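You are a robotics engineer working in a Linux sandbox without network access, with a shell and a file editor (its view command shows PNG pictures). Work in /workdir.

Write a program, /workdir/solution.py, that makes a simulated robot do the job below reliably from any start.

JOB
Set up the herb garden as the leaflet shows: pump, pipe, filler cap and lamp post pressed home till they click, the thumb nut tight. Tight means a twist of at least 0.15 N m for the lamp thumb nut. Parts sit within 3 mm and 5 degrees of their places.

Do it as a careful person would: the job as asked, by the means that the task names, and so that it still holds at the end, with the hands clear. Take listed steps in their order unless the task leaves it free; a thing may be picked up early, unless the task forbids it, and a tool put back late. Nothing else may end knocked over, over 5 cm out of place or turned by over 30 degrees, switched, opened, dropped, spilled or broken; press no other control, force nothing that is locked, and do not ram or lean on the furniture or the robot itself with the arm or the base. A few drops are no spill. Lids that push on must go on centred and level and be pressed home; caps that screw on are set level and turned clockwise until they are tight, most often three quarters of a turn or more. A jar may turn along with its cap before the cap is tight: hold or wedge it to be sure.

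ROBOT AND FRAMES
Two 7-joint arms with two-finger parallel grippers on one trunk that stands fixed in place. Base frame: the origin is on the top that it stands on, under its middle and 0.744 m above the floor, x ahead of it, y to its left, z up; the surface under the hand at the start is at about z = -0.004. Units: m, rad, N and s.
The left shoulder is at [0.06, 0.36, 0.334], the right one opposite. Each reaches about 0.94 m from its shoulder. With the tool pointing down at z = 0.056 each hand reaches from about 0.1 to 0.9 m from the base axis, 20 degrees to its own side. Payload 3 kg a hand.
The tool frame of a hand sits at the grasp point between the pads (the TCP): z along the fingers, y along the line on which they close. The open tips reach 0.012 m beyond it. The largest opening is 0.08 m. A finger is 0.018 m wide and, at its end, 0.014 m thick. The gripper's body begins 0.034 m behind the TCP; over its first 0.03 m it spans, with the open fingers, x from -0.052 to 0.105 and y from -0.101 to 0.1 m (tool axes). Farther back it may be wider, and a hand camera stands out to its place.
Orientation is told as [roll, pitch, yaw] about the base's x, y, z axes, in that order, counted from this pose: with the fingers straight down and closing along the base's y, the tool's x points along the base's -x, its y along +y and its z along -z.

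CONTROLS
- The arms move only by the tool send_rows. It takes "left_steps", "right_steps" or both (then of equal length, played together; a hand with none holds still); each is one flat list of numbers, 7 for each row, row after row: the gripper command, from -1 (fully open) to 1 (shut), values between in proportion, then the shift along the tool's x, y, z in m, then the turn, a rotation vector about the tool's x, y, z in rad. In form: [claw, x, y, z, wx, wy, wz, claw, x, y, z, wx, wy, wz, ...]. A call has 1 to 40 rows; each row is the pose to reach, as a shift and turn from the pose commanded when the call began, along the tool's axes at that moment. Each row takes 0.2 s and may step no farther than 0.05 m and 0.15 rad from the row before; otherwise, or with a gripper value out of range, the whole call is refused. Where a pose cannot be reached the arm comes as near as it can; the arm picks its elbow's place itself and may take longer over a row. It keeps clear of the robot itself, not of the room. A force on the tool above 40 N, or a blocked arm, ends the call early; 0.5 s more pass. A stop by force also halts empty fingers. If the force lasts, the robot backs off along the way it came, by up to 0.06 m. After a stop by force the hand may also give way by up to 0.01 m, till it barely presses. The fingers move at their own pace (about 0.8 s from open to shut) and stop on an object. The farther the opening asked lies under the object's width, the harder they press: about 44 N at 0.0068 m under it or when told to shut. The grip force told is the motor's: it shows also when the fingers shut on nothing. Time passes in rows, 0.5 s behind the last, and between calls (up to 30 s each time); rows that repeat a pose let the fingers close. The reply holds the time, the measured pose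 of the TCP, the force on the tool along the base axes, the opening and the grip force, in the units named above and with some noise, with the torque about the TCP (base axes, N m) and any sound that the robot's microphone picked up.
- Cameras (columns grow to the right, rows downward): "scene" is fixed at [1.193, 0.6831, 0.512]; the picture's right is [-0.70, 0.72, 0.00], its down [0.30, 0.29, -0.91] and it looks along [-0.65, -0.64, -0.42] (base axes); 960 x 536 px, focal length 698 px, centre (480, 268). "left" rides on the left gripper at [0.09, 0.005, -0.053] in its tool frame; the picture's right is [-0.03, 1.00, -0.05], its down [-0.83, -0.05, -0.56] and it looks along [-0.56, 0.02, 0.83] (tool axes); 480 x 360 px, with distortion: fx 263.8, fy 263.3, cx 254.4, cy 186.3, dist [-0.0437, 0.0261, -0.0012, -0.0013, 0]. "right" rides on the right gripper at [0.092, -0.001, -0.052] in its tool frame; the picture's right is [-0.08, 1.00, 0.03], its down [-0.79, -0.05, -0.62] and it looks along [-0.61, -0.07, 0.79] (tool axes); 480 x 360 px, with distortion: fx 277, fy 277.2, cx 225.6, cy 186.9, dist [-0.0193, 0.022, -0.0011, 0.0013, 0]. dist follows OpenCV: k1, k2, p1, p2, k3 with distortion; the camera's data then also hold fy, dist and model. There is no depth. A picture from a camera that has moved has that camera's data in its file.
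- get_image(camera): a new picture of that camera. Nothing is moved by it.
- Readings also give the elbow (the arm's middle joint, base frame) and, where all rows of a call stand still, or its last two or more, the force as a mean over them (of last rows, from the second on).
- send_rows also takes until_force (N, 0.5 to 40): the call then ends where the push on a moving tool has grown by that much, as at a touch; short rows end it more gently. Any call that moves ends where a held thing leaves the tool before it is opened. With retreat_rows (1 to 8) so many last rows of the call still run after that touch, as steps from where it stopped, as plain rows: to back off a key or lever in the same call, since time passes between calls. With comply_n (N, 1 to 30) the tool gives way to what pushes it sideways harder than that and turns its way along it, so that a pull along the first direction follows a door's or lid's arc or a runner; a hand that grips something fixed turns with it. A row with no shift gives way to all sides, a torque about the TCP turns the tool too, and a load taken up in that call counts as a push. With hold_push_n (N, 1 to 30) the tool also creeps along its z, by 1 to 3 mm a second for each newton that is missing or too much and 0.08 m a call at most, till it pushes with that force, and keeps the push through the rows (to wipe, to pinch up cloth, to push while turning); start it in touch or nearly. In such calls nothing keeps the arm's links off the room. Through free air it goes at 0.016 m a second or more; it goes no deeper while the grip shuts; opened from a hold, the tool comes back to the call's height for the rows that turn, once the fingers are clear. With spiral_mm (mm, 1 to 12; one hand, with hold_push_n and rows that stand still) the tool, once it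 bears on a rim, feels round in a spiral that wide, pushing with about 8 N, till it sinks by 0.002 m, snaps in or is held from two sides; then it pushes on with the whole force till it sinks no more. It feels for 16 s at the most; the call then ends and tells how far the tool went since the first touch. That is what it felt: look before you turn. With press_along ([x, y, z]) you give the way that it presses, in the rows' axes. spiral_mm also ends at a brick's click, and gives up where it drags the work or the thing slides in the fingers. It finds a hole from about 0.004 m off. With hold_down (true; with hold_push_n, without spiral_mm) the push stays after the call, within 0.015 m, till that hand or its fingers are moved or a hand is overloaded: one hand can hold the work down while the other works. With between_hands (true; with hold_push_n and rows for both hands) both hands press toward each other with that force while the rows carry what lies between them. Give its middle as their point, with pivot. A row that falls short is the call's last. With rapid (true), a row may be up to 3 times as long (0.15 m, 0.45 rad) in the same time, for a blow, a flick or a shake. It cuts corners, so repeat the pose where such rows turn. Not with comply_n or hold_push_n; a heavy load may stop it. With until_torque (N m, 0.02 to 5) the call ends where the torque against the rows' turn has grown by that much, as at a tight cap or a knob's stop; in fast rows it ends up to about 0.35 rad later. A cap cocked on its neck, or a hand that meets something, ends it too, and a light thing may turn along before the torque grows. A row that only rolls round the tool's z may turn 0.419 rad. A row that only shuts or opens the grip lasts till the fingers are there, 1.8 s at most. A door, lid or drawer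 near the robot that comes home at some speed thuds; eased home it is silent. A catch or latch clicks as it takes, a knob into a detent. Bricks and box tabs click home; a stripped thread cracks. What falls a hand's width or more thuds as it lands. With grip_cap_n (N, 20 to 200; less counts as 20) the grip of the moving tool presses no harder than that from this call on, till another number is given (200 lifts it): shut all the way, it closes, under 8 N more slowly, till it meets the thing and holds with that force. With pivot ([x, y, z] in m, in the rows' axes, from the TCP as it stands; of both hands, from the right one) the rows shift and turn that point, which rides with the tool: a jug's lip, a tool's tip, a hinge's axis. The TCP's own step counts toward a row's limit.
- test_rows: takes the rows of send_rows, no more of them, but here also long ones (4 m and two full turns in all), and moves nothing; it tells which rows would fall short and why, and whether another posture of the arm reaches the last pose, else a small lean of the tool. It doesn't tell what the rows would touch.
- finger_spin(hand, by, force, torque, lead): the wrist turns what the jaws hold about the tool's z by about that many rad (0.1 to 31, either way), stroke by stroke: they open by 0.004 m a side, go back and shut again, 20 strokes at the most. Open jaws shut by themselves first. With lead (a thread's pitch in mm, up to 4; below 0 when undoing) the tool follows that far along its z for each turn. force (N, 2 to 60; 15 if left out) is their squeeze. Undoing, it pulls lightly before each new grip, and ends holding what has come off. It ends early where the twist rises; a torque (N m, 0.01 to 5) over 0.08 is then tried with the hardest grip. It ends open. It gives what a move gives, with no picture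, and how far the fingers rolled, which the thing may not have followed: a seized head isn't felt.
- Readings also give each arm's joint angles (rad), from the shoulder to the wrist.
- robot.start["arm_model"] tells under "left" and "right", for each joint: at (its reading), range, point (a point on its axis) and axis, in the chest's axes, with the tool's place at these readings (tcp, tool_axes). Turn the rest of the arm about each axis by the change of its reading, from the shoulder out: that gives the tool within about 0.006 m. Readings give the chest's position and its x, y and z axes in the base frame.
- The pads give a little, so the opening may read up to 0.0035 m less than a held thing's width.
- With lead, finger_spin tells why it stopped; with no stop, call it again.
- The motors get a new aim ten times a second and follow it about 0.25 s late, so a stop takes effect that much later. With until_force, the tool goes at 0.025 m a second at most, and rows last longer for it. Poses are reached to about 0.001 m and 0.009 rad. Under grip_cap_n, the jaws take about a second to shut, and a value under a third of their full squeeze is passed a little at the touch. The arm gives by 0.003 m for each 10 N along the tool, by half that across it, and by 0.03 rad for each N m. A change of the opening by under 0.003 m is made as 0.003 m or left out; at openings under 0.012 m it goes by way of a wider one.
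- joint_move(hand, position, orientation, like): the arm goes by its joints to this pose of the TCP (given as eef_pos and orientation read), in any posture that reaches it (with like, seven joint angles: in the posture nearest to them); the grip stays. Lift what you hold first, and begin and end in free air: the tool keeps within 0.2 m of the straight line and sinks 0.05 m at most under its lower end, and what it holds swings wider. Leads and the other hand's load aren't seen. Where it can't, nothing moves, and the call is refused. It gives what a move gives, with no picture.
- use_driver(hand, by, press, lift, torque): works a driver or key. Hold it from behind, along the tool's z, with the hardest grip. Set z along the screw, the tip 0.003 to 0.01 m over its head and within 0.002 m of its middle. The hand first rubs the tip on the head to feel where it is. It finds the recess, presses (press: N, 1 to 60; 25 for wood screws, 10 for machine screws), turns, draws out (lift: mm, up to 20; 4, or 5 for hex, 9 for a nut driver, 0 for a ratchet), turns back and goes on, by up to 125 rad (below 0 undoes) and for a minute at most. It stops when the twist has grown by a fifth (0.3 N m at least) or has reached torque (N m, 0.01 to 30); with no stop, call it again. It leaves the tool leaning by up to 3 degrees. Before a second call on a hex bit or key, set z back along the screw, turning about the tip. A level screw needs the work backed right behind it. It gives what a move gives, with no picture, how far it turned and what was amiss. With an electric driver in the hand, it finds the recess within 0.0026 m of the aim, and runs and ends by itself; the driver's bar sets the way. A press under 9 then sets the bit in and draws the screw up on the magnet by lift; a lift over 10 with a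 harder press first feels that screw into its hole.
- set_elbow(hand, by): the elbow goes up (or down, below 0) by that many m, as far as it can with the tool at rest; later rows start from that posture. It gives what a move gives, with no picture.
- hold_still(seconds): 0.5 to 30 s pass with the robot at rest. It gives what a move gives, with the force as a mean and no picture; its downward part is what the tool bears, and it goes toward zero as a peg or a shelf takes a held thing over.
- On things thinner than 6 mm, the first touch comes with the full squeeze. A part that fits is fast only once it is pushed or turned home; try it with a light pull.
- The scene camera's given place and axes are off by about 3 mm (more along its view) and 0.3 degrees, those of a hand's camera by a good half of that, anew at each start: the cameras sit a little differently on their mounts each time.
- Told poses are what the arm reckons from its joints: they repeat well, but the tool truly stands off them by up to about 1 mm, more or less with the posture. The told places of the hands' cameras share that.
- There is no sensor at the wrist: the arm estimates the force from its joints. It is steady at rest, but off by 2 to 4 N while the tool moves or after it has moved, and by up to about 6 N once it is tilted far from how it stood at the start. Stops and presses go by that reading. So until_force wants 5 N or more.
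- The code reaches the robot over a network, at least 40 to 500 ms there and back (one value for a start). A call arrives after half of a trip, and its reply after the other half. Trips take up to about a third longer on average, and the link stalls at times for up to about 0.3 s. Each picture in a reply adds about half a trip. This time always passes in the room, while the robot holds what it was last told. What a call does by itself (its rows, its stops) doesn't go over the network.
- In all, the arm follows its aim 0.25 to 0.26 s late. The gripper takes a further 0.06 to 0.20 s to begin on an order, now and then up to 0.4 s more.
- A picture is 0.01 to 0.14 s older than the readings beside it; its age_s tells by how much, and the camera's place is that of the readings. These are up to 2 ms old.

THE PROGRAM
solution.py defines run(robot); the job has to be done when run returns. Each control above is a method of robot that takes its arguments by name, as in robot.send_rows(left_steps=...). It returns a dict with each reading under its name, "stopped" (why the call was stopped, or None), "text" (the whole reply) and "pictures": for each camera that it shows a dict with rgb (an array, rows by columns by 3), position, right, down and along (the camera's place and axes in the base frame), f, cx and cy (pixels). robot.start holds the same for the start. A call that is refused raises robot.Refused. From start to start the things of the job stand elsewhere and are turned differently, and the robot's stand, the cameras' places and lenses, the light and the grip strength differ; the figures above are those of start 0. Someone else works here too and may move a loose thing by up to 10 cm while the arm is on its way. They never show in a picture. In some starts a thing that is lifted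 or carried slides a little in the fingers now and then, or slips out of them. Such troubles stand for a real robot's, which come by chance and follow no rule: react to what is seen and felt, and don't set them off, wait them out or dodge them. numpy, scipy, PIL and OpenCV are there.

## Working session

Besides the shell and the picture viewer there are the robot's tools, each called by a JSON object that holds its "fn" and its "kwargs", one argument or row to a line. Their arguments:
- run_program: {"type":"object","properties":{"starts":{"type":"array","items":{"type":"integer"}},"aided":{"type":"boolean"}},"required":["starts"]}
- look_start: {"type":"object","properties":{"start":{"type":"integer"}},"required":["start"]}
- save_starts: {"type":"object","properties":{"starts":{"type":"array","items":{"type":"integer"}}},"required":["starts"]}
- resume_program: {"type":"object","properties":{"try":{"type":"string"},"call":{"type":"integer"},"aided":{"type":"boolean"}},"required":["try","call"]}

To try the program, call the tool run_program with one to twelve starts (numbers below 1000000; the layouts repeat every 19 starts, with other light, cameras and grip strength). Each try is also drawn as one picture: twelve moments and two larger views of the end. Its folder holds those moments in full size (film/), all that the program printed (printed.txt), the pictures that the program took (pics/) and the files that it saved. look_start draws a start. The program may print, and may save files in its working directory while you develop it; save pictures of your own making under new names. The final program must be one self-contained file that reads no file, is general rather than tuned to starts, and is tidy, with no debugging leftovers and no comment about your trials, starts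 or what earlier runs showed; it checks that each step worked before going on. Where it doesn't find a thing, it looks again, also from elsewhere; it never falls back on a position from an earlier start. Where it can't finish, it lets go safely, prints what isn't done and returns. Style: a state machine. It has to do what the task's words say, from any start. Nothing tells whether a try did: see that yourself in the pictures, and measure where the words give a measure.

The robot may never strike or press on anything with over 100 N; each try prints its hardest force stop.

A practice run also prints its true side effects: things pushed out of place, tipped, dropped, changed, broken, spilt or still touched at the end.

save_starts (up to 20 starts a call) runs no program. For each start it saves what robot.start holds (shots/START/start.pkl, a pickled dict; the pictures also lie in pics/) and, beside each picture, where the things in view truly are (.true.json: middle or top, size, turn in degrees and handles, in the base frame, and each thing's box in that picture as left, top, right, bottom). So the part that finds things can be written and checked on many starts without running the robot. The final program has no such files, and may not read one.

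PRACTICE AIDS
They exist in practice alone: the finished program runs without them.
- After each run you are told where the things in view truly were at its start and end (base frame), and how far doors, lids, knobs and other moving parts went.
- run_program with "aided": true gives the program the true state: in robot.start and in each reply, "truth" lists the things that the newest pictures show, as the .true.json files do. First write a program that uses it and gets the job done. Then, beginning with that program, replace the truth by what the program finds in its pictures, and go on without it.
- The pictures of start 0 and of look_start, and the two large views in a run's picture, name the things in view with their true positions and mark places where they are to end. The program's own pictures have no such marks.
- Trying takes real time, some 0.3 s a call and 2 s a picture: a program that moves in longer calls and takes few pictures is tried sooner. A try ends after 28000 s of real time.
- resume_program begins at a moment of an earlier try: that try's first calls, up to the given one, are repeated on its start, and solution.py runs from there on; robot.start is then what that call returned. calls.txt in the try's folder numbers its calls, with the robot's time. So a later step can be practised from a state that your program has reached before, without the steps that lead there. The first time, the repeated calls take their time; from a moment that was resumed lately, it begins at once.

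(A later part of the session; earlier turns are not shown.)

{"fn": "save_starts", "kwargs": {
  "starts": [300,301,302,303,304,305,306,307,308,309,310,311,312,313,314,315,316,317,318,319]
}}

```text
shots/300: start.pkl, pics/000_scene.true.json, pics/000_right.true.json, pics/000_left.true.json
shots/301: start.pkl, pics/000_scene.true.json, pics/000_right.true.json, pics/000_left.true.json
shots/302: start.pkl, pics/000_scene.true.json, pics/000_right.true.json, pics/000_left.true.json
shots/303: start.pkl, pics/000_scene.true.json, pics/000_right.true.json, pics/000_left.true.json
shots/304: start.pkl, pics/000_scene.true.json, pics/000_right.true.json, pics/000_left.true.json
shots/305: start.pkl, pics/000_scene.true.json, pics/000_right.true.json, pics/000_left.true.json
shots/306: start.pkl, pics/000_scene.true.json, pics/000_right.true.json, pics/000_left.true.json
shots/307: start.pkl, pics/000_scene.true.json, pics/000_right.true.json, pics/000_left.true.json
shots/308: start.pkl, pics/000_scene.true.json, pics/000_right.true.json, pics/000_left.true.json
shots/309: start.pkl, pics/000_scene.true.json, pics/000_right.true.json, pics/000_left.true.json
shots/310: start.pkl, pics/000_scene.true.json, pics/000_right.true.json, pics/000_left.true.json
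shots/311: start.pkl, pics/000_scene.true.json, pics/000_right.true.json, pics/000_left.true.json
shots/312: start.pkl, pics/000_scene.true.json, pics/000_right.true.json, pics/000_left.true.json
shots/313: start.pkl, pics/000_scene.true.json, pics/000_right.true.json, pics/000_left.true.json
shots/314: start.pkl, pics/000_scene.true.json, pics/000_right.true.json, pics/000_left.true.json
shots/315: start.pkl, pics/000_scene.true.json, pics/000_right.true.json, pics/000_left.true.json
shots/316: start.pkl, pics/000_scene.true.json, pics/000_right.true.json, pics/000_left.true.json
shots/317: start.pkl, pics/000_scene.true.json, pics/000_right.true.json, pics/000_left.true.json
shots/318: start.pkl, pics/000_scene.true.json, pics/000_right.true.json, pics/000_left.true.json
shots/319: start.pkl, pics/000_scene.true.json, pics/000_right.true.json, pics/000_left.true.json
```

```bash
cd /workdir; ls; ls runs 2>/dev/null | tail; wc -l src/*; cat dev/build.sh
```

```text
dev
pics
runs
shots
solution.py
src
start0
tmp
046_start119
046_start120
047_start121
047_start122
047_start123
047_start124
047_start125
047_start126
047_start127
047_start128
   286 src/a_geometry.py
   248 src/b_shapes.py
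   288 src/c_vision.py
   220 src/d_bench.py
   319 src/e_arm.py
   127 src/f_grips.py
   689 src/g_job.py
  2177 total
#!/bin/bash
# usage: dev/build.sh '{"stop":"pot","halt":1,"resume":"..."}'  |  dev/build.sh final
cd /workdir
if [ "$1" = final ]; then cat src/*.py > solution.py; else echo "${1:-{\}}" > dev/cfg.json; cat src/*.py dev/hooks.py > solution.py; fi
python3 -c "import solution" && wc -l solution.py; rm -rf __pycache__
```

```bash
cd /workdir; cat src/a_geometry.py src/b_shapes.py
```

```text
"""Sets up the herb garden with two arms, in the order of its leaflet.

The parts are found by fitting 3-D edge models to the pictures of the hand cameras.
The state machine (Job) surveys the bench and then takes each part through

    CHOOSE > APPROACH > GRASP > [HAND_OVER] > CARRY > INSERT > [PRESS | TIGHTEN] > CHECK

HAND_OVER stands a lying part upright, and SET_ASIDE shifts one that cannot be taken well where it is.
After the last part, INSPECT and ALIGN see that the lamp stands straight. Any trouble leads by RECOVER
to a new SURVEY, and to SEEK if something is missing. When one part takes too many tries, GIVE_UP puts
down what is held; FINISH clears the hands and tells what is left undone.
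"""
import collections
import enum
import functools
import itertools
import math

import cv2
import numpy as np
from scipy import fft
from scipy.spatial import cKDTree
from scipy.spatial.transform import Rotation

MM = 0.001
EX, EY, EZ = np.eye(3)
FINGERS_DOWN = np.diag([-1.0, 1.0, -1.0])
SIDES = ("left", "right")
BAD_DATA = (ArithmeticError, LookupError, ValueError, cv2.error)  # what a useless picture can raise


class Trouble(Exception):
    """A step did not go as meant."""


# --------------------------------------------------------------------------
# Geometry
# --------------------------------------------------------------------------

def norm(v):
    return float(np.linalg.norm(v))


def unit(v):
    return v / np.maximum(np.linalg.norm(v, axis=-1, keepdims=True), 1e-12)


def wrap(angle, period=2 * math.pi):
    return (angle + period / 2) % period - period / 2


def rot(vector):
    return cv2.Rodrigues(np.array(vector, float))[0]


def rotvec(matrix):
    return Rotation.from_matrix(matrix).as_rotvec()


def between(a, b):
    """The shortest rotation that takes direction a to direction b."""
    axis = np.cross(a, b)
    return rot(unit(axis) * math.atan2(norm(axis), np.dot(a, b)))


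def downward(yaw, pitch=0.0):
    """Tool axes with the fingers down; pitch swings the camera toward the vertical."""
    return rot(EZ * yaw) @ rot(EY * pitch) @ FINGERS_DOWN


def ramp(x, zero, one):
    return np.clip((x - zero) / (one - zero), 0.0, 1.0)


class Pose:
    """A rigid placement: position p and axes R."""

    def __init__(self, p=(0, 0, 0), R=np.eye(3)):
        self.p, self.R = np.array(p, float), np.array(R, float)

    def __matmul__(self, other):
        R = self.R @ other.R
        return Pose(self.R @ other.p + self.p, 1.5 * R - 0.5 * R @ R.T @ R)  # keeps the axes square

    def inv(self):
        return Pose(-self.R.T @ self.p, self.R.T)

    def out(self, points):
        return np.asarray(points) @ self.R.T + self.p

    def into(self, points):
        return (np.asarray(points) - self.p) @ self.R

    def shifted(self, by):
        return Pose(self.p + by, self.R)

    def back(self, distance):
        """Drawn back along its own z axis."""
        return self.shifted(-distance * self.R[:, 2])

    def turned(self, R, about):
        return Pose(R @ (self.p - about) + about, R @ self.R)

    def towards(self, other, share):
        return Pose(self.p + share * (other.p - self.p),
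                    self.R @ rot(share * rotvec(self.R.T @ other.R)))

    def angle_to(self, other):
        return math.acos(np.clip((np.trace(self.R.T @ other.R) - 1) / 2, -1, 1))

    @property
    def yaw(self):
        return math.atan2(-self.R[0, 1], self.R[1, 1])

    @property
    def tilt(self):
        return math.acos(np.clip(self.R[2, 2], -1, 1))


class Shape:
    """The model of a part, in mm at nominal size: edges, convex solids and colour spots."""

    def __init__(self):
        self.points = np.zeros((0, 3))
        self.tangents = np.zeros((0, 3))
        self.skin = np.zeros((0, 3))
        self.cones, self.blocks, self.solids, self.spots = [], [], [], []
        self.telling = None  # the corners of a box round the edges that tell which way it lies
        self.underside = None  # the edges from this one on show only from below
        self.hollow = False  # it hides nothing from below

    def _edge(self, points, tangents):
        self.points = np.vstack([self.points, points])
        self.tangents = np.vstack([self.tangents, tangents])

    def line(self, a, b):
        a, b = np.array(a, float), np.array(b, float)
        n = int(np.clip(norm(b - a) / 2.0, 2, 40))
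        share = (np.arange(n) + 1.0) / (n + 1)
        self._edge(a + share[:, None] * (b - a), np.tile(unit(b - a), (n, 1)))

    def rect(self, x, y, hx, hy, z):
        corners = [(x + i * hx, y + j * hy, z) for i, j in ((-1, -1), (1, -1), (1, 1), (-1, 1))]
        for a, b in zip(corners, corners[1:] + corners[:1]):
            self.line(a, b)

    def ring(self, r, z, x=0.0, y=0.0):
        spokes = circle(int(np.clip(3 * r, 14, 44)))
        self._edge(r * spokes + (x, y, z), np.cross(EZ, spokes))

    def box(self, x, y, hx, hy, z0, z1, edges="top foot sides", rounding=0.0):
        inset = 0.3 * rounding
        ex, ey = hx - inset, hy - inset
        if "top" in edges:
            self.rect(x, y, ex, ey, z1 - inset)
        if "foot" in edges:
            self.rect(x, y, ex, ey, z0 + inset)
        if "sides" in edges:
            for i, j in itertools.product((-1, 1), repeat=2):
                self.line((x + i * ex, y + j * ey, z0), (x + i * ex, y + j * ey, z1))
        low, high = np.array([x - hx, y - hy, z0]), np.array([x + hx, y + hy, z1])
        if "outline" in edges:
            self.blocks.append(((low + high) / 2, (high - low) / 2 - rounding, rounding))
        self.solids.append((np.vstack([np.eye(3), -np.eye(3)]), np.r_[high, -low] - inset))
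        spacing = max(3.5, norm(high - low) / 60)
        axes = [np.linspace(a, b, int((b - a) / spacing) + 2) for a, b in zip(low, high)]
        grid = np.stack(np.meshgrid(*axes), -1).reshape(-1, 3)
        self.skin = np.vstack([self.skin, grid[((grid == low) | (grid == high)).any(1)]])

    def cone(self, r0, z0, r1, z1, edges="top foot sides"):
        if "top" in edges:
            self.ring(r1, z1)
        if "foot" in edges:
            self.ring(r0, z0)
        if "sides" in edges:
            self.cones.append((r0, z0, r1, z1))
        slope = (r1 - r0) / (z1 - z0)
        normals = circle(16) / math.cos(math.pi / 16) - slope * EZ
        self.solids.append((np.vstack([normals, EZ, -EZ]),
                            np.r_[np.full(16, r0 - slope * z0), z1, -z0]))
        rings = [(r0 + slope * (z - z0), z) for z in np.linspace(z0, z1, int((z1 - z0) / 4) + 2)]
        rings.append((r1 / 2, z1))
        self.skin = np.vstack([self.skin] + [r * circle(int(2 * r) + 4) + z * EZ for r, z in rings])

    def paint(self, colour, points):
        self.spots.append((colour, np.array(points, float)))

    def bounds(self):
        return np.array([self.skin.min(0), self.skin.max(0)])

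    def middle(self):
        return self.bounds.mean(0)

    def outline(self, eye):
        """Edge points and their tangents, with the round sides as seen from the eye."""
        last = self.underside if eye[2] > 0 else None
        points, tangents = [self.points[:last]], [self.tangents[:last]]
        reach, bearing = math.hypot(eye[0], eye[1]), math.atan2(eye[1], eye[0])
        for r0, z0, r1, z1 in self.cones:
            at_eye = r0 + (r1 - r0) * (eye[2] - z0) / (z1 - z0)
            if abs(at_eye) >= reach:
                continue
            n = int(np.clip((z1 - z0) / 2.0, 2, 16))
            share = (np.arange(n)[:, None] + 0.5) / n
            for sign in (-1, 1):
                angle = bearing + sign * math.acos(at_eye / reach)
                spoke = np.array([math.cos(angle), math.sin(angle), 0.0])
                a, b = r0 * spoke + z0 * EZ, r1 * spoke + z1 * EZ
                points.append(a + share * (b - a))
                tangents.append(np.tile(unit(b - a), (n, 1)))
        for (centre, half, rounding), axis in itertools.product(self.blocks, range(3)):
            along = np.eye(3)[axis]
            for signs in itertools.product((-1, 1), repeat=2):
                corner = np.insert(signs, axis, 0)
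                outward = unit(np.cross(along, centre + corner * half - eye))
                outward *= np.sign(outward @ corner)
                if (outward * corner).min() >= 0:
                    run = np.linspace(-1, 1, 18)[:, None] * half * along
                    points.append(centre + corner * half + rounding * outward + run)
                    tangents.append(np.tile(along, (18, 1)))
        return np.vstack(points), np.vstack(tangents)

    def hides(self, eye, points, grow):
        """Which points lie behind the solids, each grown by so many mm."""
        hidden = np.zeros(len(points), bool)
        rays = points - eye
        for normals, offsets in [] if self.hollow and eye[2] < 0 else self.solids:
            gap = offsets + grow - normals @ eye
            rate = rays @ normals.T
            rate[rate == 0] = 1e-9
            hit = gap / rate
            enter = np.where(rate < 0, hit, 0.0).max(1)
            leave = np.where(rate > 0, hit, 1.0).min(1)
            hidden |= np.maximum(enter, 0.0) < np.minimum(leave, 1.0)
        return hidden


def circle(n):
    angles = np.arange(n) * 2 * math.pi / n
    return np.c_[np.cos(angles), np.sin(angles), np.zeros(n)]


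def patch(xs, ys, zs):
    return list(itertools.product(xs, ys, zs))


class Thing:
    """A shape at a pose; size is its scale against the nominal model."""

    def __init__(self, kind, pose, size, shape=None, fallen=False):
        self.kind, self.pose, self.size, self.fallen = kind, pose, size, fallen
        self.shape = shape or SHAPES[kind]
        self.score, self.fitted, self.doubted = 0.0, False, False

    def at(self, pose):
        return Thing(self.kind, pose, self.size, self.shape, self.fallen)

    def out(self, points):
        return self.pose.out(np.asarray(points, float) * (MM * self.size))

    def into(self, points):
        return self.pose.into(points) / (MM * self.size)

    def skin(self):
        return self.out(self.shape.skin)

    @property
    def middle(self):
        return self.out(self.shape.middle)

    @property
    def foot(self):
        return self.skin()[:, 2].min()

    def hides(self, eye, points, grow):
        eye, points = self.into(eye), self.into(points)
        low, high = self.shape.bounds
        to_middle = (low + high) / 2 - eye
        passing = to_middle @ to_middle - (unit(points - eye) @ to_middle).max() ** 2
        if passing > (norm(high - low) / 2 + grow) ** 2:
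            return np.zeros(len(points), bool)
        return self.shape.hides(eye, points, grow)


# --------------------------------------------------------------------------
# The kit and the hand (mm at nominal size; z is up when a part is fitted)
# --------------------------------------------------------------------------

# Hue (centre, spread) in degrees, then the ranges of saturation and value.
COLOURS = {
    "green": ((118, 42), (0.20, 1), (0.15, 9)),
    "blue": ((212, 28), (0.30, 1), (0.25, 9)),
    "yellow": ((56, 14), (0.16, 1), (0.75, 9)),
    "red": ((357, 16), (0.30, 1), (0.48, 9)),
    "brown": ((18, 30), (0.20, 1), (0.08, 0.70)),
    "wood": ((30, 16), (0.30, 1), (0.55, 9)),
    "black": ((0, 180), (0, 1), (0, 0.36)),
    "dark": ((0, 180), (0, 0.35), (0, 0.52)),
    "white": ((0, 180), (0, 0.20), (0.62, 9)),
}

POT_HOLES = [(k * 63.1, -22.3) for k in (-1.5, -0.5, 0.5, 1.5)]
GAUGE_HOLE, PIPE_HOLE, CAP_HOLE = (-106.9, 32.6), (-56.0, 31.6), (96.7, 31.5)
SOCKET = (0.0, 79.4)
RIM, LEDGE, FLOOR, DECK_THICK = 80.2, 70.6, 7.6, 5.3
PUMP_TOP, SHOULDER, TENON_TOP, STUD_TOP, COLLAR = 40.6, 166.5, 186.6, 199.0, 21.4
THREAD_PITCH = 1.25

# Palm, camera and wrist in the tool frame, by their low and high corners.
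HAND_BOXES = [((-33, -104, -300), (33, 104, -34)), ((-56, -30, -300), (128, 30, -30)),
              ((-70, -70, -300), (70, 70, -110))]


def tank_shape():
    s = Shape()
    s.rect(0, 0, 140.4, 64.2, RIM)
    s.box(0, 0, 140.4, 64.2, 0, FLOOR, "")
    s.line((-18.4, 94.6, RIM), (18.4, 94.6, RIM))
    for sign in (-1, 1):
        s.box(sign * 137.4, 0, 3, 64.2, 0, RIM, "")
        s.box(0, sign * 61.2, 140.4, 3, 0, RIM, "")
        s.box(sign * 16, SOCKET[1], 2.4, 15.2, 12, RIM, "")
        s.line((sign * 18.4, 64.2, RIM), (sign * 18.4, 94.6, RIM))
        s.paint("white", patch((-120, -60, 0, 60, 120), [sign * 62], [RIM]))
    s.box(0, 92.2, 18.4, 2.4, 12, RIM, "")
    s.rect(*SOCKET, 11.5, 8.5, RIM - 2.5)
    s.paint("white", patch((-16, 16), (72, 82, 92), [RIM]))
    return s


def bay_shape():
    s = Shape()
    s.box(0, 0, 26, 22.7, 1.5, 7.4, "outline")
    return s


def opening_shape(*outlines):
    """The mouth of a hole: each outline is a radius or two half sides."""
    s = Shape()
    for outline in outlines:
        if np.isscalar(outline):
            s.ring(outline, 0)
        else:
            s.rect(0, 0, *outline)
    s.skin = np.array([-10 * EZ])
    return s


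def deck_shape():
    s = Shape()
    s.box(0, 0, 133.4, 57.0, 0, DECK_THICK, "top")
    s.box(0, 17.3, 18.3, 4.1, DECK_THICK, 28.5, "", 2)
    holes = [(19.7, hole) for hole in POT_HOLES] + [(9.2, GAUGE_HOLE), (8.4, PIPE_HOLE), (13.3, CAP_HOLE)]
    for face in (DECK_THICK, 0):
        s.underside = len(s.points)
        for radius, hole in holes:
            s.ring(radius, face, *hole)
    s.rect(0, 0, 133.4, 57.0, 0)
    s.paint("green", patch((-126, -80, -30, 30, 65, 126), (-50, 5, 50), (0, DECK_THICK)))
    return s


def lamp_shape():
    s = Shape()
    s.box(0, 0, 17.3, 16.3, 0, COLLAR)
    s.rect(0, 0, 7.4, 6.4, COLLAR)
    s.box(0, -47, 12.2, 31, 0, 17.3, "")
    for x in (-12.1, 12.1):
        s.line((x, -18, 17.3), (x, -77, 17.3))
    s.box(0, -101.4, 106.9, 23.6, 0, 17.2, "top", 3)
    s.ring(5.8, 17.2, 0, -101.9)
    s.underside = len(s.points)
    s.rect(0, -101.4, 106, 22.7, 0.9)
    s.rect(0, -47, 12.2, 31, 0)
    for x, y in itertools.product(88.1 - 13.93 * np.arange(14), (-110.5, -96)):
        s.rect(x, y, 2.6, 3.4, 0)
    s.telling = (-98, -120, -1), (98, -83, 18)
    s.paint("white", patch((-95, -60, -25, 25, 60, 95), (-115, -88), [17.2]))
    s.paint("white", patch((-95, -60, -25, 25, 60, 95), (-103, -86), [0]))
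    s.paint("white", patch((-6, 6), (-25, -45, -65), (0, 17.3)))
    return s


def post_shape():
    s = Shape()
    s.box(0, 0, 11.2, 8.15, 0, SHOULDER)
    s.box(0, 0, 7.15, 6.1, SHOULDER, TENON_TOP - 0.5, "top sides")
    s.cone(2.5, TENON_TOP, 2.5, STUD_TOP, "sides")
    heights = (6, 40, 80, 120, 160)
    s.paint("white", patch((-4, 4), (-8.15, 8.15), heights) + patch((-11.2, 11.2), [0], heights)
            + patch([0], (-6.1, 6.1), (172, 180)))
    s.telling = (-12, -12, SHOULDER - 1), (12, 12, STUD_TOP)
    return s


def pump_shape():
    s = Shape()
    s.box(0, 0, 22.1, 18.1, 0.8, PUMP_TOP - 0.8, "outline", 2.6)
    s.cone(4.3, PUMP_TOP, 4.3, 50.0, "top sides")
    s.paint("dark", patch((-15, 15), (-11, 11), (0, PUMP_TOP))
            + patch((-15, 15), (-18.4, 18.4), (8, 32)) + patch((-22.4, 22.4), (-11, 11), (8, 32)))
    s.telling = (-6, -6, PUMP_TOP), (6, 6, 51)
    s.middle = EZ * PUMP_TOP / 2
    return s


def leaflet_shape():
    """The leaflet leans back toward +y from its lower edge, over a foot plate."""
    s = Shape()
    half, depth, height, foot = 210.0, 152.0, 265.0, 195.0
    corners = [(-half, 0, 1), (half, 0, 1), (half, depth, height), (-half, depth, height)]
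    for a, b in zip(corners, corners[1:] + corners[:1]):
        s.line(a, b)
    across, shares = np.linspace(-half, half, 43), np.linspace(0, 1, 32)
    s.skin = np.array([(x, depth * k, height * k) for x in across for k in shares]
                      + patch((-half, half), foot * shares, [5.0]))
    s.solids.append((np.array([EX, -EX, EY, -EZ, unit(np.array([0, -height, depth]))]),
                     np.array([half, half, depth, 0, 0])))
    s.paint("white", [(x, depth * 0.03, height * 0.03) for x in across[1:-1:2]])
    return s


def round_shape(cones, paints, rings=(), below=()):
    """A turned part, with rings and colour spots by radius and height.

    Of the rings that show only from below, the first tells that the part is upside down.
    """
    s = Shape()
    for cone in cones:
        s.cone(*cone)
    for ring in rings:
        s.ring(*ring)
    s.underside = len(s.points)
    for r, z in below:
        s.ring(r, z)
        s.telling = s.telling or ((-r - 1, -r - 1, z - 0.5), (r + 1, r + 1, z + 0.5))
    for colour, places in paints:
        s.paint(colour, np.vstack([r * circle(8) + z * EZ for r, z in places]))
    return s


def fingers_shape(opening):
    """Both fingers in the tool frame, with the edges that the hand's camera sees."""
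    s = Shape()
    half = opening / MM / 2
    lines = [((8.75, 9.05, 9.85), (8.75, 9.3, -5.15)), ((8.75, 8.7, -5.3), (-8.75, 8.25, -5.25)),
             ((-8.75, 8.25, -5.25), (-8.75, 0.15, -4.75)), ((8.75, 9.05, 9.85), (8.75, -1.25, 9.55)),
             ((8.75, 14.3, 9.1), (8.75, 14.6, -5.3)), ((8.75, 15.85, -5.45), (9.5, 21.75, -15.5))]
    for sign in (-1, 1):
        for ends in lines:
            s.line(*[(x, sign * (half + y), z) for x, y, z in ends])
        s.box(0, sign * (half + 7.2), 9, 7.4, -5.5, 11, "")
        s.box(0, sign * (half + 14), 10, 6.5, -14, -5.5, "")
        s.box(0, sign * (half + 19), 10.5, 7.5, -36, -14, "")
        s.box(0, sign * (half + 8), 10.5, 8, -36, -27, "")
        s.paint("white", patch([8.75], [sign * (half + 11.8)], (-2, 0, 2, 4, 6)))
    return s


def hand_shape():
    s = Shape()
    for (x0, y0, z0), (x1, y1, z1) in HAND_BOXES:
        s.box((x0 + x1) / 2, (y0 + y1) / 2, (x1 - x0) / 2, (y1 - y0) / 2, z0, z1, "")
    return s


SHAPES = {
    "tank": tank_shape(),
    "hand": hand_shape(),
    "leaflet": leaflet_shape(),
    "deck": deck_shape(),
    "bay": bay_shape(),
    "socket": opening_shape((18.4, 15.2, 0), (11.5, 8.5, -2.5)),
    "pot hole": opening_shape(19.7),
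    "cap hole": opening_shape(13.3),
    "gauge hole": opening_shape(9.2),
    "lamp": lamp_shape(),
    "post": post_shape(),
    "pump": pump_shape(),
    "pipe": round_shape(
        [(9.6, 0, 9.6, 14.2), (9.6, 14.2, 5.8, 18, ""), (5.8, 18, 5.8, 44.6, "sides"),
         (5.8, 44.6, 4.2, 46.8, "top")],
        [("blue", [(9.6, 7), (5.8, 26), (5.8, 38), (2, 46.8)])]),
    "pot": round_shape(
        [(15.3, 0, 18.5, 39.8, "foot sides"), (24.9, 39.8, 24.9, 41.3, "top foot"),
         (18.7, 41.3, 18.7, 49.5, "top")],
        [("black", [(17, 20), (22, 41.3), (12, 49.5), (12, 0)])], [(16.3, 49.7)]),
    "plug": round_shape(
        [(11.5, 0, 13.0, 59.6)], [("brown", [(11.9, 15), (12.7, 45), (8.5, 59.6), (7, 0)])], [(3.6, 59.6)]),
    "dome": round_shape(
        [(23.4, 0, 23.5, 31.8, "top sides"), (23.5, 31.8, 19, 36.8, "")],
        [("white", [(8, 36.8), (16, 36.8), (16, 33)])], below=[(13.6, 33), (23.6, 0), (21.2, 0)]),
    "cap": round_shape(
        [(11.5, 0, 13, 3, "foot"), (13, 3, 13, 9, "sides"), (17.1, 9, 17.1, 20.4)],
        [("yellow", [(5, 20.4), (12, 20.4), (8, 0)])], below=[(11.5, 0)]),
    "gauge": round_shape(
        [(8.6, 0, 8.6, 56, "foot sides"), (12, 56.3, 12.2, 72.4), (12.2, 72.4, 10.2, 74.3, "")],
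        [("red", [(6, 74.3), (12.2, 65)])]),
    "nut": round_shape(
        [(10, 0, 10, 2.7, ""), (13.8, 2.7, 13.8, 15.4)], [("green", [(4, 15.4), (10, 15.4), (7, 0)])],
        below=[(3.6, 0), (11, 0)]),
    "stand": round_shape([(17.3, 0, 17.3, 30.4)], [("wood", [(13.3, 30.4)])], [(9.3, 30.4)]),
}
SHAPES["dome"].hollow = True

# The places in the tank and the deck that take other parts.
OPENINGS = {
    "tank": [("bay", (*PIPE_HOLE, FLOOR)), ("socket", (*SOCKET, RIM))],
    "deck": [("cap hole", (*CAP_HOLE, DECK_THICK)), ("gauge hole", (*GAUGE_HOLE, DECK_THICK))]
    + [("pot hole", (*hole, DECK_THICK)) for hole in POT_HOLES],
}

# How far a part can turn about its z before it looks the same (0: it is round).
SYMMETRY = {"tank": 2 * math.pi, "deck": 2 * math.pi, "lamp": 2 * math.pi, "leaflet": 2 * math.pi,
            "post": math.pi, "pump": math.pi}

UPRIGHT = np.eye(3)
ON_BACK = rot(EX * math.pi / 2)
ON_EDGE = ON_BACK @ rot(EZ * math.pi / 2)
OVERTURNED = rot(EY * math.pi)
RESTS = {"post": [ON_BACK, ON_EDGE], "pump": [UPRIGHT, ON_BACK, ON_EDGE],
         "pipe": [UPRIGHT, rot(EX * 1.69)]}
FALLS = {"pot": [rot(EX * 1.34), OVERTURNED], "plug": [rot(EX * 1.55), OVERTURNED], "gauge": [rot(EX * 1.51)],
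         "deck": [rot(EX * 0.3) @ OVERTURNED], "lamp": [OVERTURNED],
         **dict.fromkeys(("dome", "cap", "nut"), [ON_BACK, OVERTURNED])}


def rests(kind, fallen):
    """The ways in which a part may lie."""
    return RESTS.get(kind, [UPRIGHT]) + FALLS.get(kind, []) * fallen
```

```bash
cd /workdir; cat src/c_vision.py
```

```text
# --------------------------------------------------------------------------
# Pictures and model fitting
# --------------------------------------------------------------------------

class View:
    """A picture with its camera, its colour gradients and the things that block it."""

    def __init__(self, picture, gain=1.0):
        self.rgb = cv2.convertScaleAbs(np.ascontiguousarray(picture["rgb"], np.float32), alpha=gain)
        self.pose = camera_pose(picture)
        self.focal = np.array([picture["f"], picture.get("fy", picture["f"])], float)
        self.centre = np.array([picture["cx"], picture["cy"]], float)
        self.dist = np.array(picture.get("dist", np.zeros(5)), float)
        self.tool, self.blockers = None, []
        self.white = np.ones(3, np.float32)
        self._colours = {}
        smooth = cv2.GaussianBlur(self.rgb.astype(np.float32), (0, 0), 0.7)
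        self.gx, self.gy = cv2.Scharr(smooth, -1, 1, 0) / 32, cv2.Scharr(smooth, -1, 0, 1) / 32
        self.smooth = smooth.round().astype(np.uint8)

    def project(self, points):
        local = self.pose.into(points)
        depth = np.maximum(local[..., 2], 1e-3)
        x, y = np.clip(local[..., 0] / depth, -2, 2), np.clip(local[..., 1] / depth, -2, 2)
        k1, k2, p1, p2, k3 = self.dist
        r2 = x * x + y * y
        radial = 1 + np.minimum(r2, 2) * (k1 + np.minimum(r2, 2) * (k2 + np.minimum(r2, 2) * k3))
        u = x * radial + 2 * p1 * x * y + p2 * (r2 + 2 * x * x)
        v = y * radial + p1 * (r2 + 2 * y * y) + 2 * p2 * x * y
        return np.stack([u, v], -1) * self.focal + self.centre

    def inside(self, pixels, border=3):
        rows, columns = self.rgb.shape[:2]
        return ((pixels >= border) & (pixels <= (columns - 1 - border, rows - 1 - border))).all(-1)

    def sees(self, points, owner=None, others=()):
        """Which points are in the picture and not behind something."""
        seen = self.inside(self.project(points))
        eye = self.pose.p
        for thing in ([owner] if owner else []) + self.blockers + list(others):
            if not seen.any():
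                break
            bears_them = owner and (thing is owner or thing.kind in OPENINGS and not owner.shape.solids)
            seen[seen] = ~thing.hides(eye, points[seen], -0.3 if bears_them else 0.8)
        return seen

    def unblocked(self):
        """A mask of the pixels that the hand and its load leave free."""
        mask = np.zeros(self.rgb.shape[:2], np.float32)
        mask[4:-4, 4:-4] = 1
        for blocker in self.blockers:
            for u, v in self.project(blocker.skin()):
                cv2.circle(mask, (int(u), int(v)), 11, 0, -1)
        return mask

    def edges_of(self, thing, others=()):
        """The thing's visible edge samples: model points, pixels and unit normals."""
        local, tangents = thing.shape.outline(thing.into(self.pose.p))
        seen = self.sees(thing.out(local), thing, others)
        local, tangents = local[seen], tangents[seen]
        pixels = self.project(thing.out(local))
        along = unit(self.project(thing.out(local + 0.1 * tangents)) - pixels)
        return local, pixels, np.c_[-along[:, 1], along[:, 0]]

    def edge_profile(self, pixels, normals, offsets):
        """Strength of the edges that run square to the normals, at offsets along them."""
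        where = pixels[:, None] + offsets[None, :, None] * normals[:, None]
        gx, gy = sample(self.gx, where), sample(self.gy, where)
        nx, ny = normals[:, None, :1], normals[:, None, 1:]
        across = ((gx * nx + gy * ny) ** 2).mean(-1)
        along = ((gy * nx - gx * ny) ** 2).mean(-1)
        return np.sqrt(across), ramp(across / (across + along + 1e-6), 0.75, 0.93)

    def match_edges(self, pixels, normals, reach):
        """The offset of the best edge along each normal, and the trust in it."""
        step = 0.5
        offsets = np.arange(-reach - step, reach + 1.1 * step, step)
        strength, aligned = self.edge_profile(pixels, normals, offsets)
        before, here, after = strength[:, :-2], strength[:, 1:-1], strength[:, 2:]
        merit = ((here >= before) & (here > after)) * aligned[:, 1:-1] * here / (here + 14.0)
        best = (merit * np.exp(-0.5 * (offsets[1:-1] / reach) ** 2)).argmax(1)
        at = np.arange(len(pixels)), best
        bend = np.minimum(before[at] - 2 * here[at] + after[at], -1e-6)
        fine = np.clip(0.5 * (before[at] - after[at]) / bend, -0.5, 0.5)
        return offsets[1:-1][best] + step * fine, merit[at] * (here[at] > 1.5)

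    def contrast(self, pixels, normals):
        """How much the picture differs between the two sides of an edge."""
        one, other = sample(self.smooth, np.stack([pixels + 3 * normals, pixels - 3 * normals]))
        return cv2.absdiff(one, other).mean(-1)

    def colour(self, name, where):
        """How well these places in the picture fit a named colour, from 0 to 1."""
        if name not in self._colours:
            raw = cv2.GaussianBlur(self.rgb, (0, 0), 1.0).astype(np.float32) / 255
            rgb = raw / self.white
            rgb += ramp(raw, 0.95, 0.99) * (rgb.max(-1, keepdims=True) - rgb)  # burnt-out channels
            hue, saturation, value = cv2.split(cv2.cvtColor(rgb, cv2.COLOR_RGB2HSV))
            (centre, spread), (s0, s1), (v0, v1) = COLOURS[name]
            fit = ramp(np.abs(wrap(hue - centre, 360)), spread + 12, spread)
            fit *= ramp(saturation, s0 - 0.1, s0) * ramp(saturation, s1 + 0.12, s1)
            fit *= ramp(value, v0 - 0.12, v0) * ramp(value, v1 + 0.12, v1)
            self._colours[name] = np.uint8(255 * fit)
        return sample(self._colours[name], where) / np.float32(255)


def camera_pose(picture):
    u, _, vt = np.linalg.svd(np.array([picture["right"], picture["down"], picture["along"]]).T)
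    return Pose(picture["position"], u @ vt)


def sample(image, where):
    return cv2.remap(image, where.astype(np.float32), None, cv2.INTER_LINEAR,
                     borderMode=cv2.BORDER_REPLICATE)


def fit(thing, views, spread, reach=6 * MM, others=(), holder=None, coloured=False):
    """Moves a thing till its edges lie on those in the views.

    spread: how far it may be off along and about the axes, and in size.
    holder: the tool that holds it, whose axes count then.
    """
    frame = holder or Pose(thing.pose.p if thing.fitted else thing.middle)
    stiffness = 1 / np.maximum(np.array(spread, float), 1e-7) ** 2
    state, moved = np.zeros(7), thing
    for stage in range(7):
        rows, gaps, trusts, widths = [], [], [], []
        for view in views:
            local, pixels, normals = view.edges_of(moved, others)
            if len(local) < 4:
                continue
            points = moved.out(local)
            width = max(2.0, reach * 0.62 ** stage * view.focal[0] / norm(points.mean(0) - view.pose.p))
            gap, trust = view.match_edges(pixels, normals, width)
            slope = np.stack([((view.project(points + 1e-5 * axis) - pixels) * normals).sum(1)
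                              for axis in frame.R.T], 1) * 1e5
            arm = frame.into(points) - state[:3]
            stretch = (slope * ((points - moved.pose.p) @ frame.R)).sum(1)
            rows.append(np.c_[slope, np.cross(arm, slope), stretch])
            gaps.append(gap)
            trusts.append(trust)
            widths.append(np.full(len(gap), width))
        if not rows:
            break
        rows, gaps, trusts, widths = map(np.concatenate, (rows, gaps, trusts, widths))
        step = np.zeros(7)
        for tightness in (1.5, 3, 4):
            weight = trusts / (1 + (tightness * (gaps - rows @ step) / widths) ** 2)
            step = np.linalg.solve(rows.T @ (rows * weight[:, None]) + np.diag(stiffness),
                                   rows.T @ (weight * gaps) - stiffness * state)
        state += step
        moved = thing.at(thing.pose.turned(rot(frame.R @ state[3:6]), frame.p)
                         .shifted(frame.R @ state[:3]))
        moved.size = thing.size * (1 + state[6])
    moved.score = evidence(moved, views, others, coloured)
    return moved


def best_fit(guesses, *how, **options):
    return max((fit(guess, *how, **options) for guess in guesses), key=lambda thing: thing.score)


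def evidence(thing, views, others=(), coloured=True):
    """How well the views bear out a thing's edges and colours, from 0 to 1."""
    body, telling, colours = [np.zeros(6)], [np.full(4, 0.35)], []
    box = len(rests(thing.kind, thing.fallen)) > 1 and thing.shape.telling
    for view in views:
        local, pixels, normals = view.edges_of(thing, others)
        if len(pixels):
            gap, trust = view.match_edges(pixels, normals, 2.0)
            tells = ((local > box[0]) & (local < box[1])).all(1) if box else np.zeros(len(local), bool)
            body.append((ramp(trust, 0.05, 0.35) * np.exp(-0.5 * (gap / 1.1) ** 2))[~tells])
            telling.append(ramp(view.contrast(pixels, normals), 4, 18)[tells])
        for name, local in thing.shape.spots * coloured:
            spots = thing.out(local)
            spots = spots[view.sees(spots, thing, others)]
            if len(spots):
                colours.append(view.colour(name, view.project(spots)[None])[0])
    colour = np.concatenate(colours).mean() if colours else 1 - 0.5 * coloured
    share = 0.35 * bool(box)
    edge = (1 - share) * np.concatenate(body).mean() + share * np.concatenate(telling).mean()
    return float(edge * ramp(colour, 0.05, 0.7))


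def resting(thing, rest, x, y, ground, yaw=0.0):
    """A thing on the ground with its middle over x, y."""
    thing = thing.at(Pose(R=rot(EZ * yaw) @ rest))
    return thing.at(thing.pose.shifted((x, y, ground) - np.r_[thing.middle[:2], thing.foot]))


class Plan:
    """The views merged into maps of level slices, in which resting parts are searched."""

    CELL = 1.5 * MM
    SLICE = 4 * MM

    def __init__(self, views, low, high):
        self.views, self.low = views, np.array(low, float)
        self.cells = tuple(8 * fft.next_fast_len(int(n / 8) + 1)
                           for n in (np.array(high) - self.low) / self.CELL)
        self._spectra = {}
        self._masks = [view.unblocked() for view in views]

    def _slice(self, feature, level):
        """The mean over the views of a colour's fit, or of the edges' doubled direction."""
        nx, ny = self.cells
        xs, ys = (self.low[i] + (np.arange(-1, n // 8 + 1) * 8 + 3.5) * self.CELL
                  for i, n in enumerate(self.cells))
        grid = np.stack(np.meshgrid(xs, ys, [level * self.SLICE], indexing="ij"), -1)[:, :, 0]
        total, count = np.zeros((nx, ny), np.complex64), np.full((nx, ny), 0.4, np.float32)
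        for view, mask in zip(self.views, self._masks):
            where = cv2.resize(view.project(grid).astype(np.float32), None, fx=8, fy=8)[8:-8, 8:-8]
            valid = sample(mask, where)
            j, i, w, h = cv2.boundingRect((valid > 0).astype(np.uint8))
            if min(w, h) < 4:
                continue
            window = np.s_[i:i + h, j:j + w]
            if feature == "edge":
                image = cv2.GaussianBlur(sample(view.rgb, where[window]).astype(np.float32), (0, 0), 1.0)
                gx, gy = cv2.Scharr(image, -1, 0, 1) / 32, cv2.Scharr(image, -1, 1, 0) / 32
                mean = np.full((1, 3), 1 / 3, np.float32)
                xx, yy, xy = (cv2.transform(a, mean) for a in (gx * gx, gy * gy, gx * gy))
                value = (xx - yy + 2j * xy) / (xx + yy + 25)
            else:
                value = view.colour(feature, where[window])
            total[window] += value * valid[window]
            count[window] += valid[window]
        return total / count

    def _spectrum(self, feature, level, stride):
        key = feature, level, stride
        if key not in self._spectra:
            nx, ny = self.cells
            field = self._slice(feature, level).reshape(nx // stride, stride, ny // stride, stride)
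            self._spectra[key] = fft.fft2(field.mean((1, 3)))
        return self._spectra[key]

    def _response(self, marks, turn, stride):
        """The mean of the maps under weighted marks, for every place of the turned pattern."""
        shape = tuple(n // stride for n in self.cells)
        total, count = 0, 0
        for feature, points, weights in marks:
            cells = np.round((points @ turn.T)[:, :2] / (self.CELL * stride)).astype(int) % shape
            levels = np.round(points[:, 2] / self.SLICE).astype(int)
            for level in np.unique(levels):
                here = levels == level
                if here.mean() < 0.15:
                    continue
                pattern = np.zeros(shape, np.complex64)
                np.add.at(pattern, tuple(cells[here].T), weights[here])
                total = total + self._spectrum(feature, level, stride) * fft.fft2(pattern).conj()
                count += here.sum()
        return np.maximum(fft.ifft2(total).real / count, 0) if count else np.ones(shape)

    def search(self, model, wanted):
        """The likeliest places of a part that rests as its model does at the origin."""
        eye = model.into([0, 0, 0.45])
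        local, tangents = model.shape.outline(eye)
        tangents = tangents @ model.pose.R.T
        keep = ~model.shape.hides(eye, local, -0.1) & (np.abs(tangents[:, 2]) < 0.6)
        points, tangents = model.out(local[keep]), tangents[keep]
        normals = -np.exp(2j * np.arctan2(tangents[:, 1], tangents[:, 0]))
        spots = [(name, model.out(p[~model.shape.hides(eye, p, -0.1)])) for name, p in model.shape.spots]
        spots = [(name, p, np.ones(len(p))) for name, p in spots if len(p)]
        radius = np.hypot(points[:, 0], points[:, 1]).max()
        stride = 2 if radius > 0.06 else 1
        period = SYMMETRY.get(model.kind, 0) if abs(model.pose.R[2, 2]) > 0.9 else 2 * math.pi
        steps = max(1, int(period * radius / (3.5 * MM * stride)))
        best, best_yaw = 0, 0
        for yaw in np.arange(steps) * period / steps:
            turn = rot(EZ * yaw)
            score = self._response([("edge", points, normals * np.exp(2j * yaw))], turn, stride)
            score *= self._response(spots, turn, stride) ** 2
            best_yaw = np.where(score > best, yaw, best_yaw)
            best = np.maximum(score, best)
        self._spectra = {key: value for key, value in self._spectra.items() if key[0] == "edge"}
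        best = np.ascontiguousarray(best, np.float32)
        found = []
        for _ in range(wanted):
            i, j = np.unravel_index(best.argmax(), best.shape)
            x, y = self.low + (np.array([i, j]) * stride + (stride - 1) / 2) * self.CELL
            thing = model.at(Pose((x, y, 0), rot(EZ * best_yaw[i, j])) @ model.pose)
            thing.score = float(best[i, j])
            found.append(thing)
            cv2.circle(best, (int(j), int(i)), 8, 0, -1)
        return found
```

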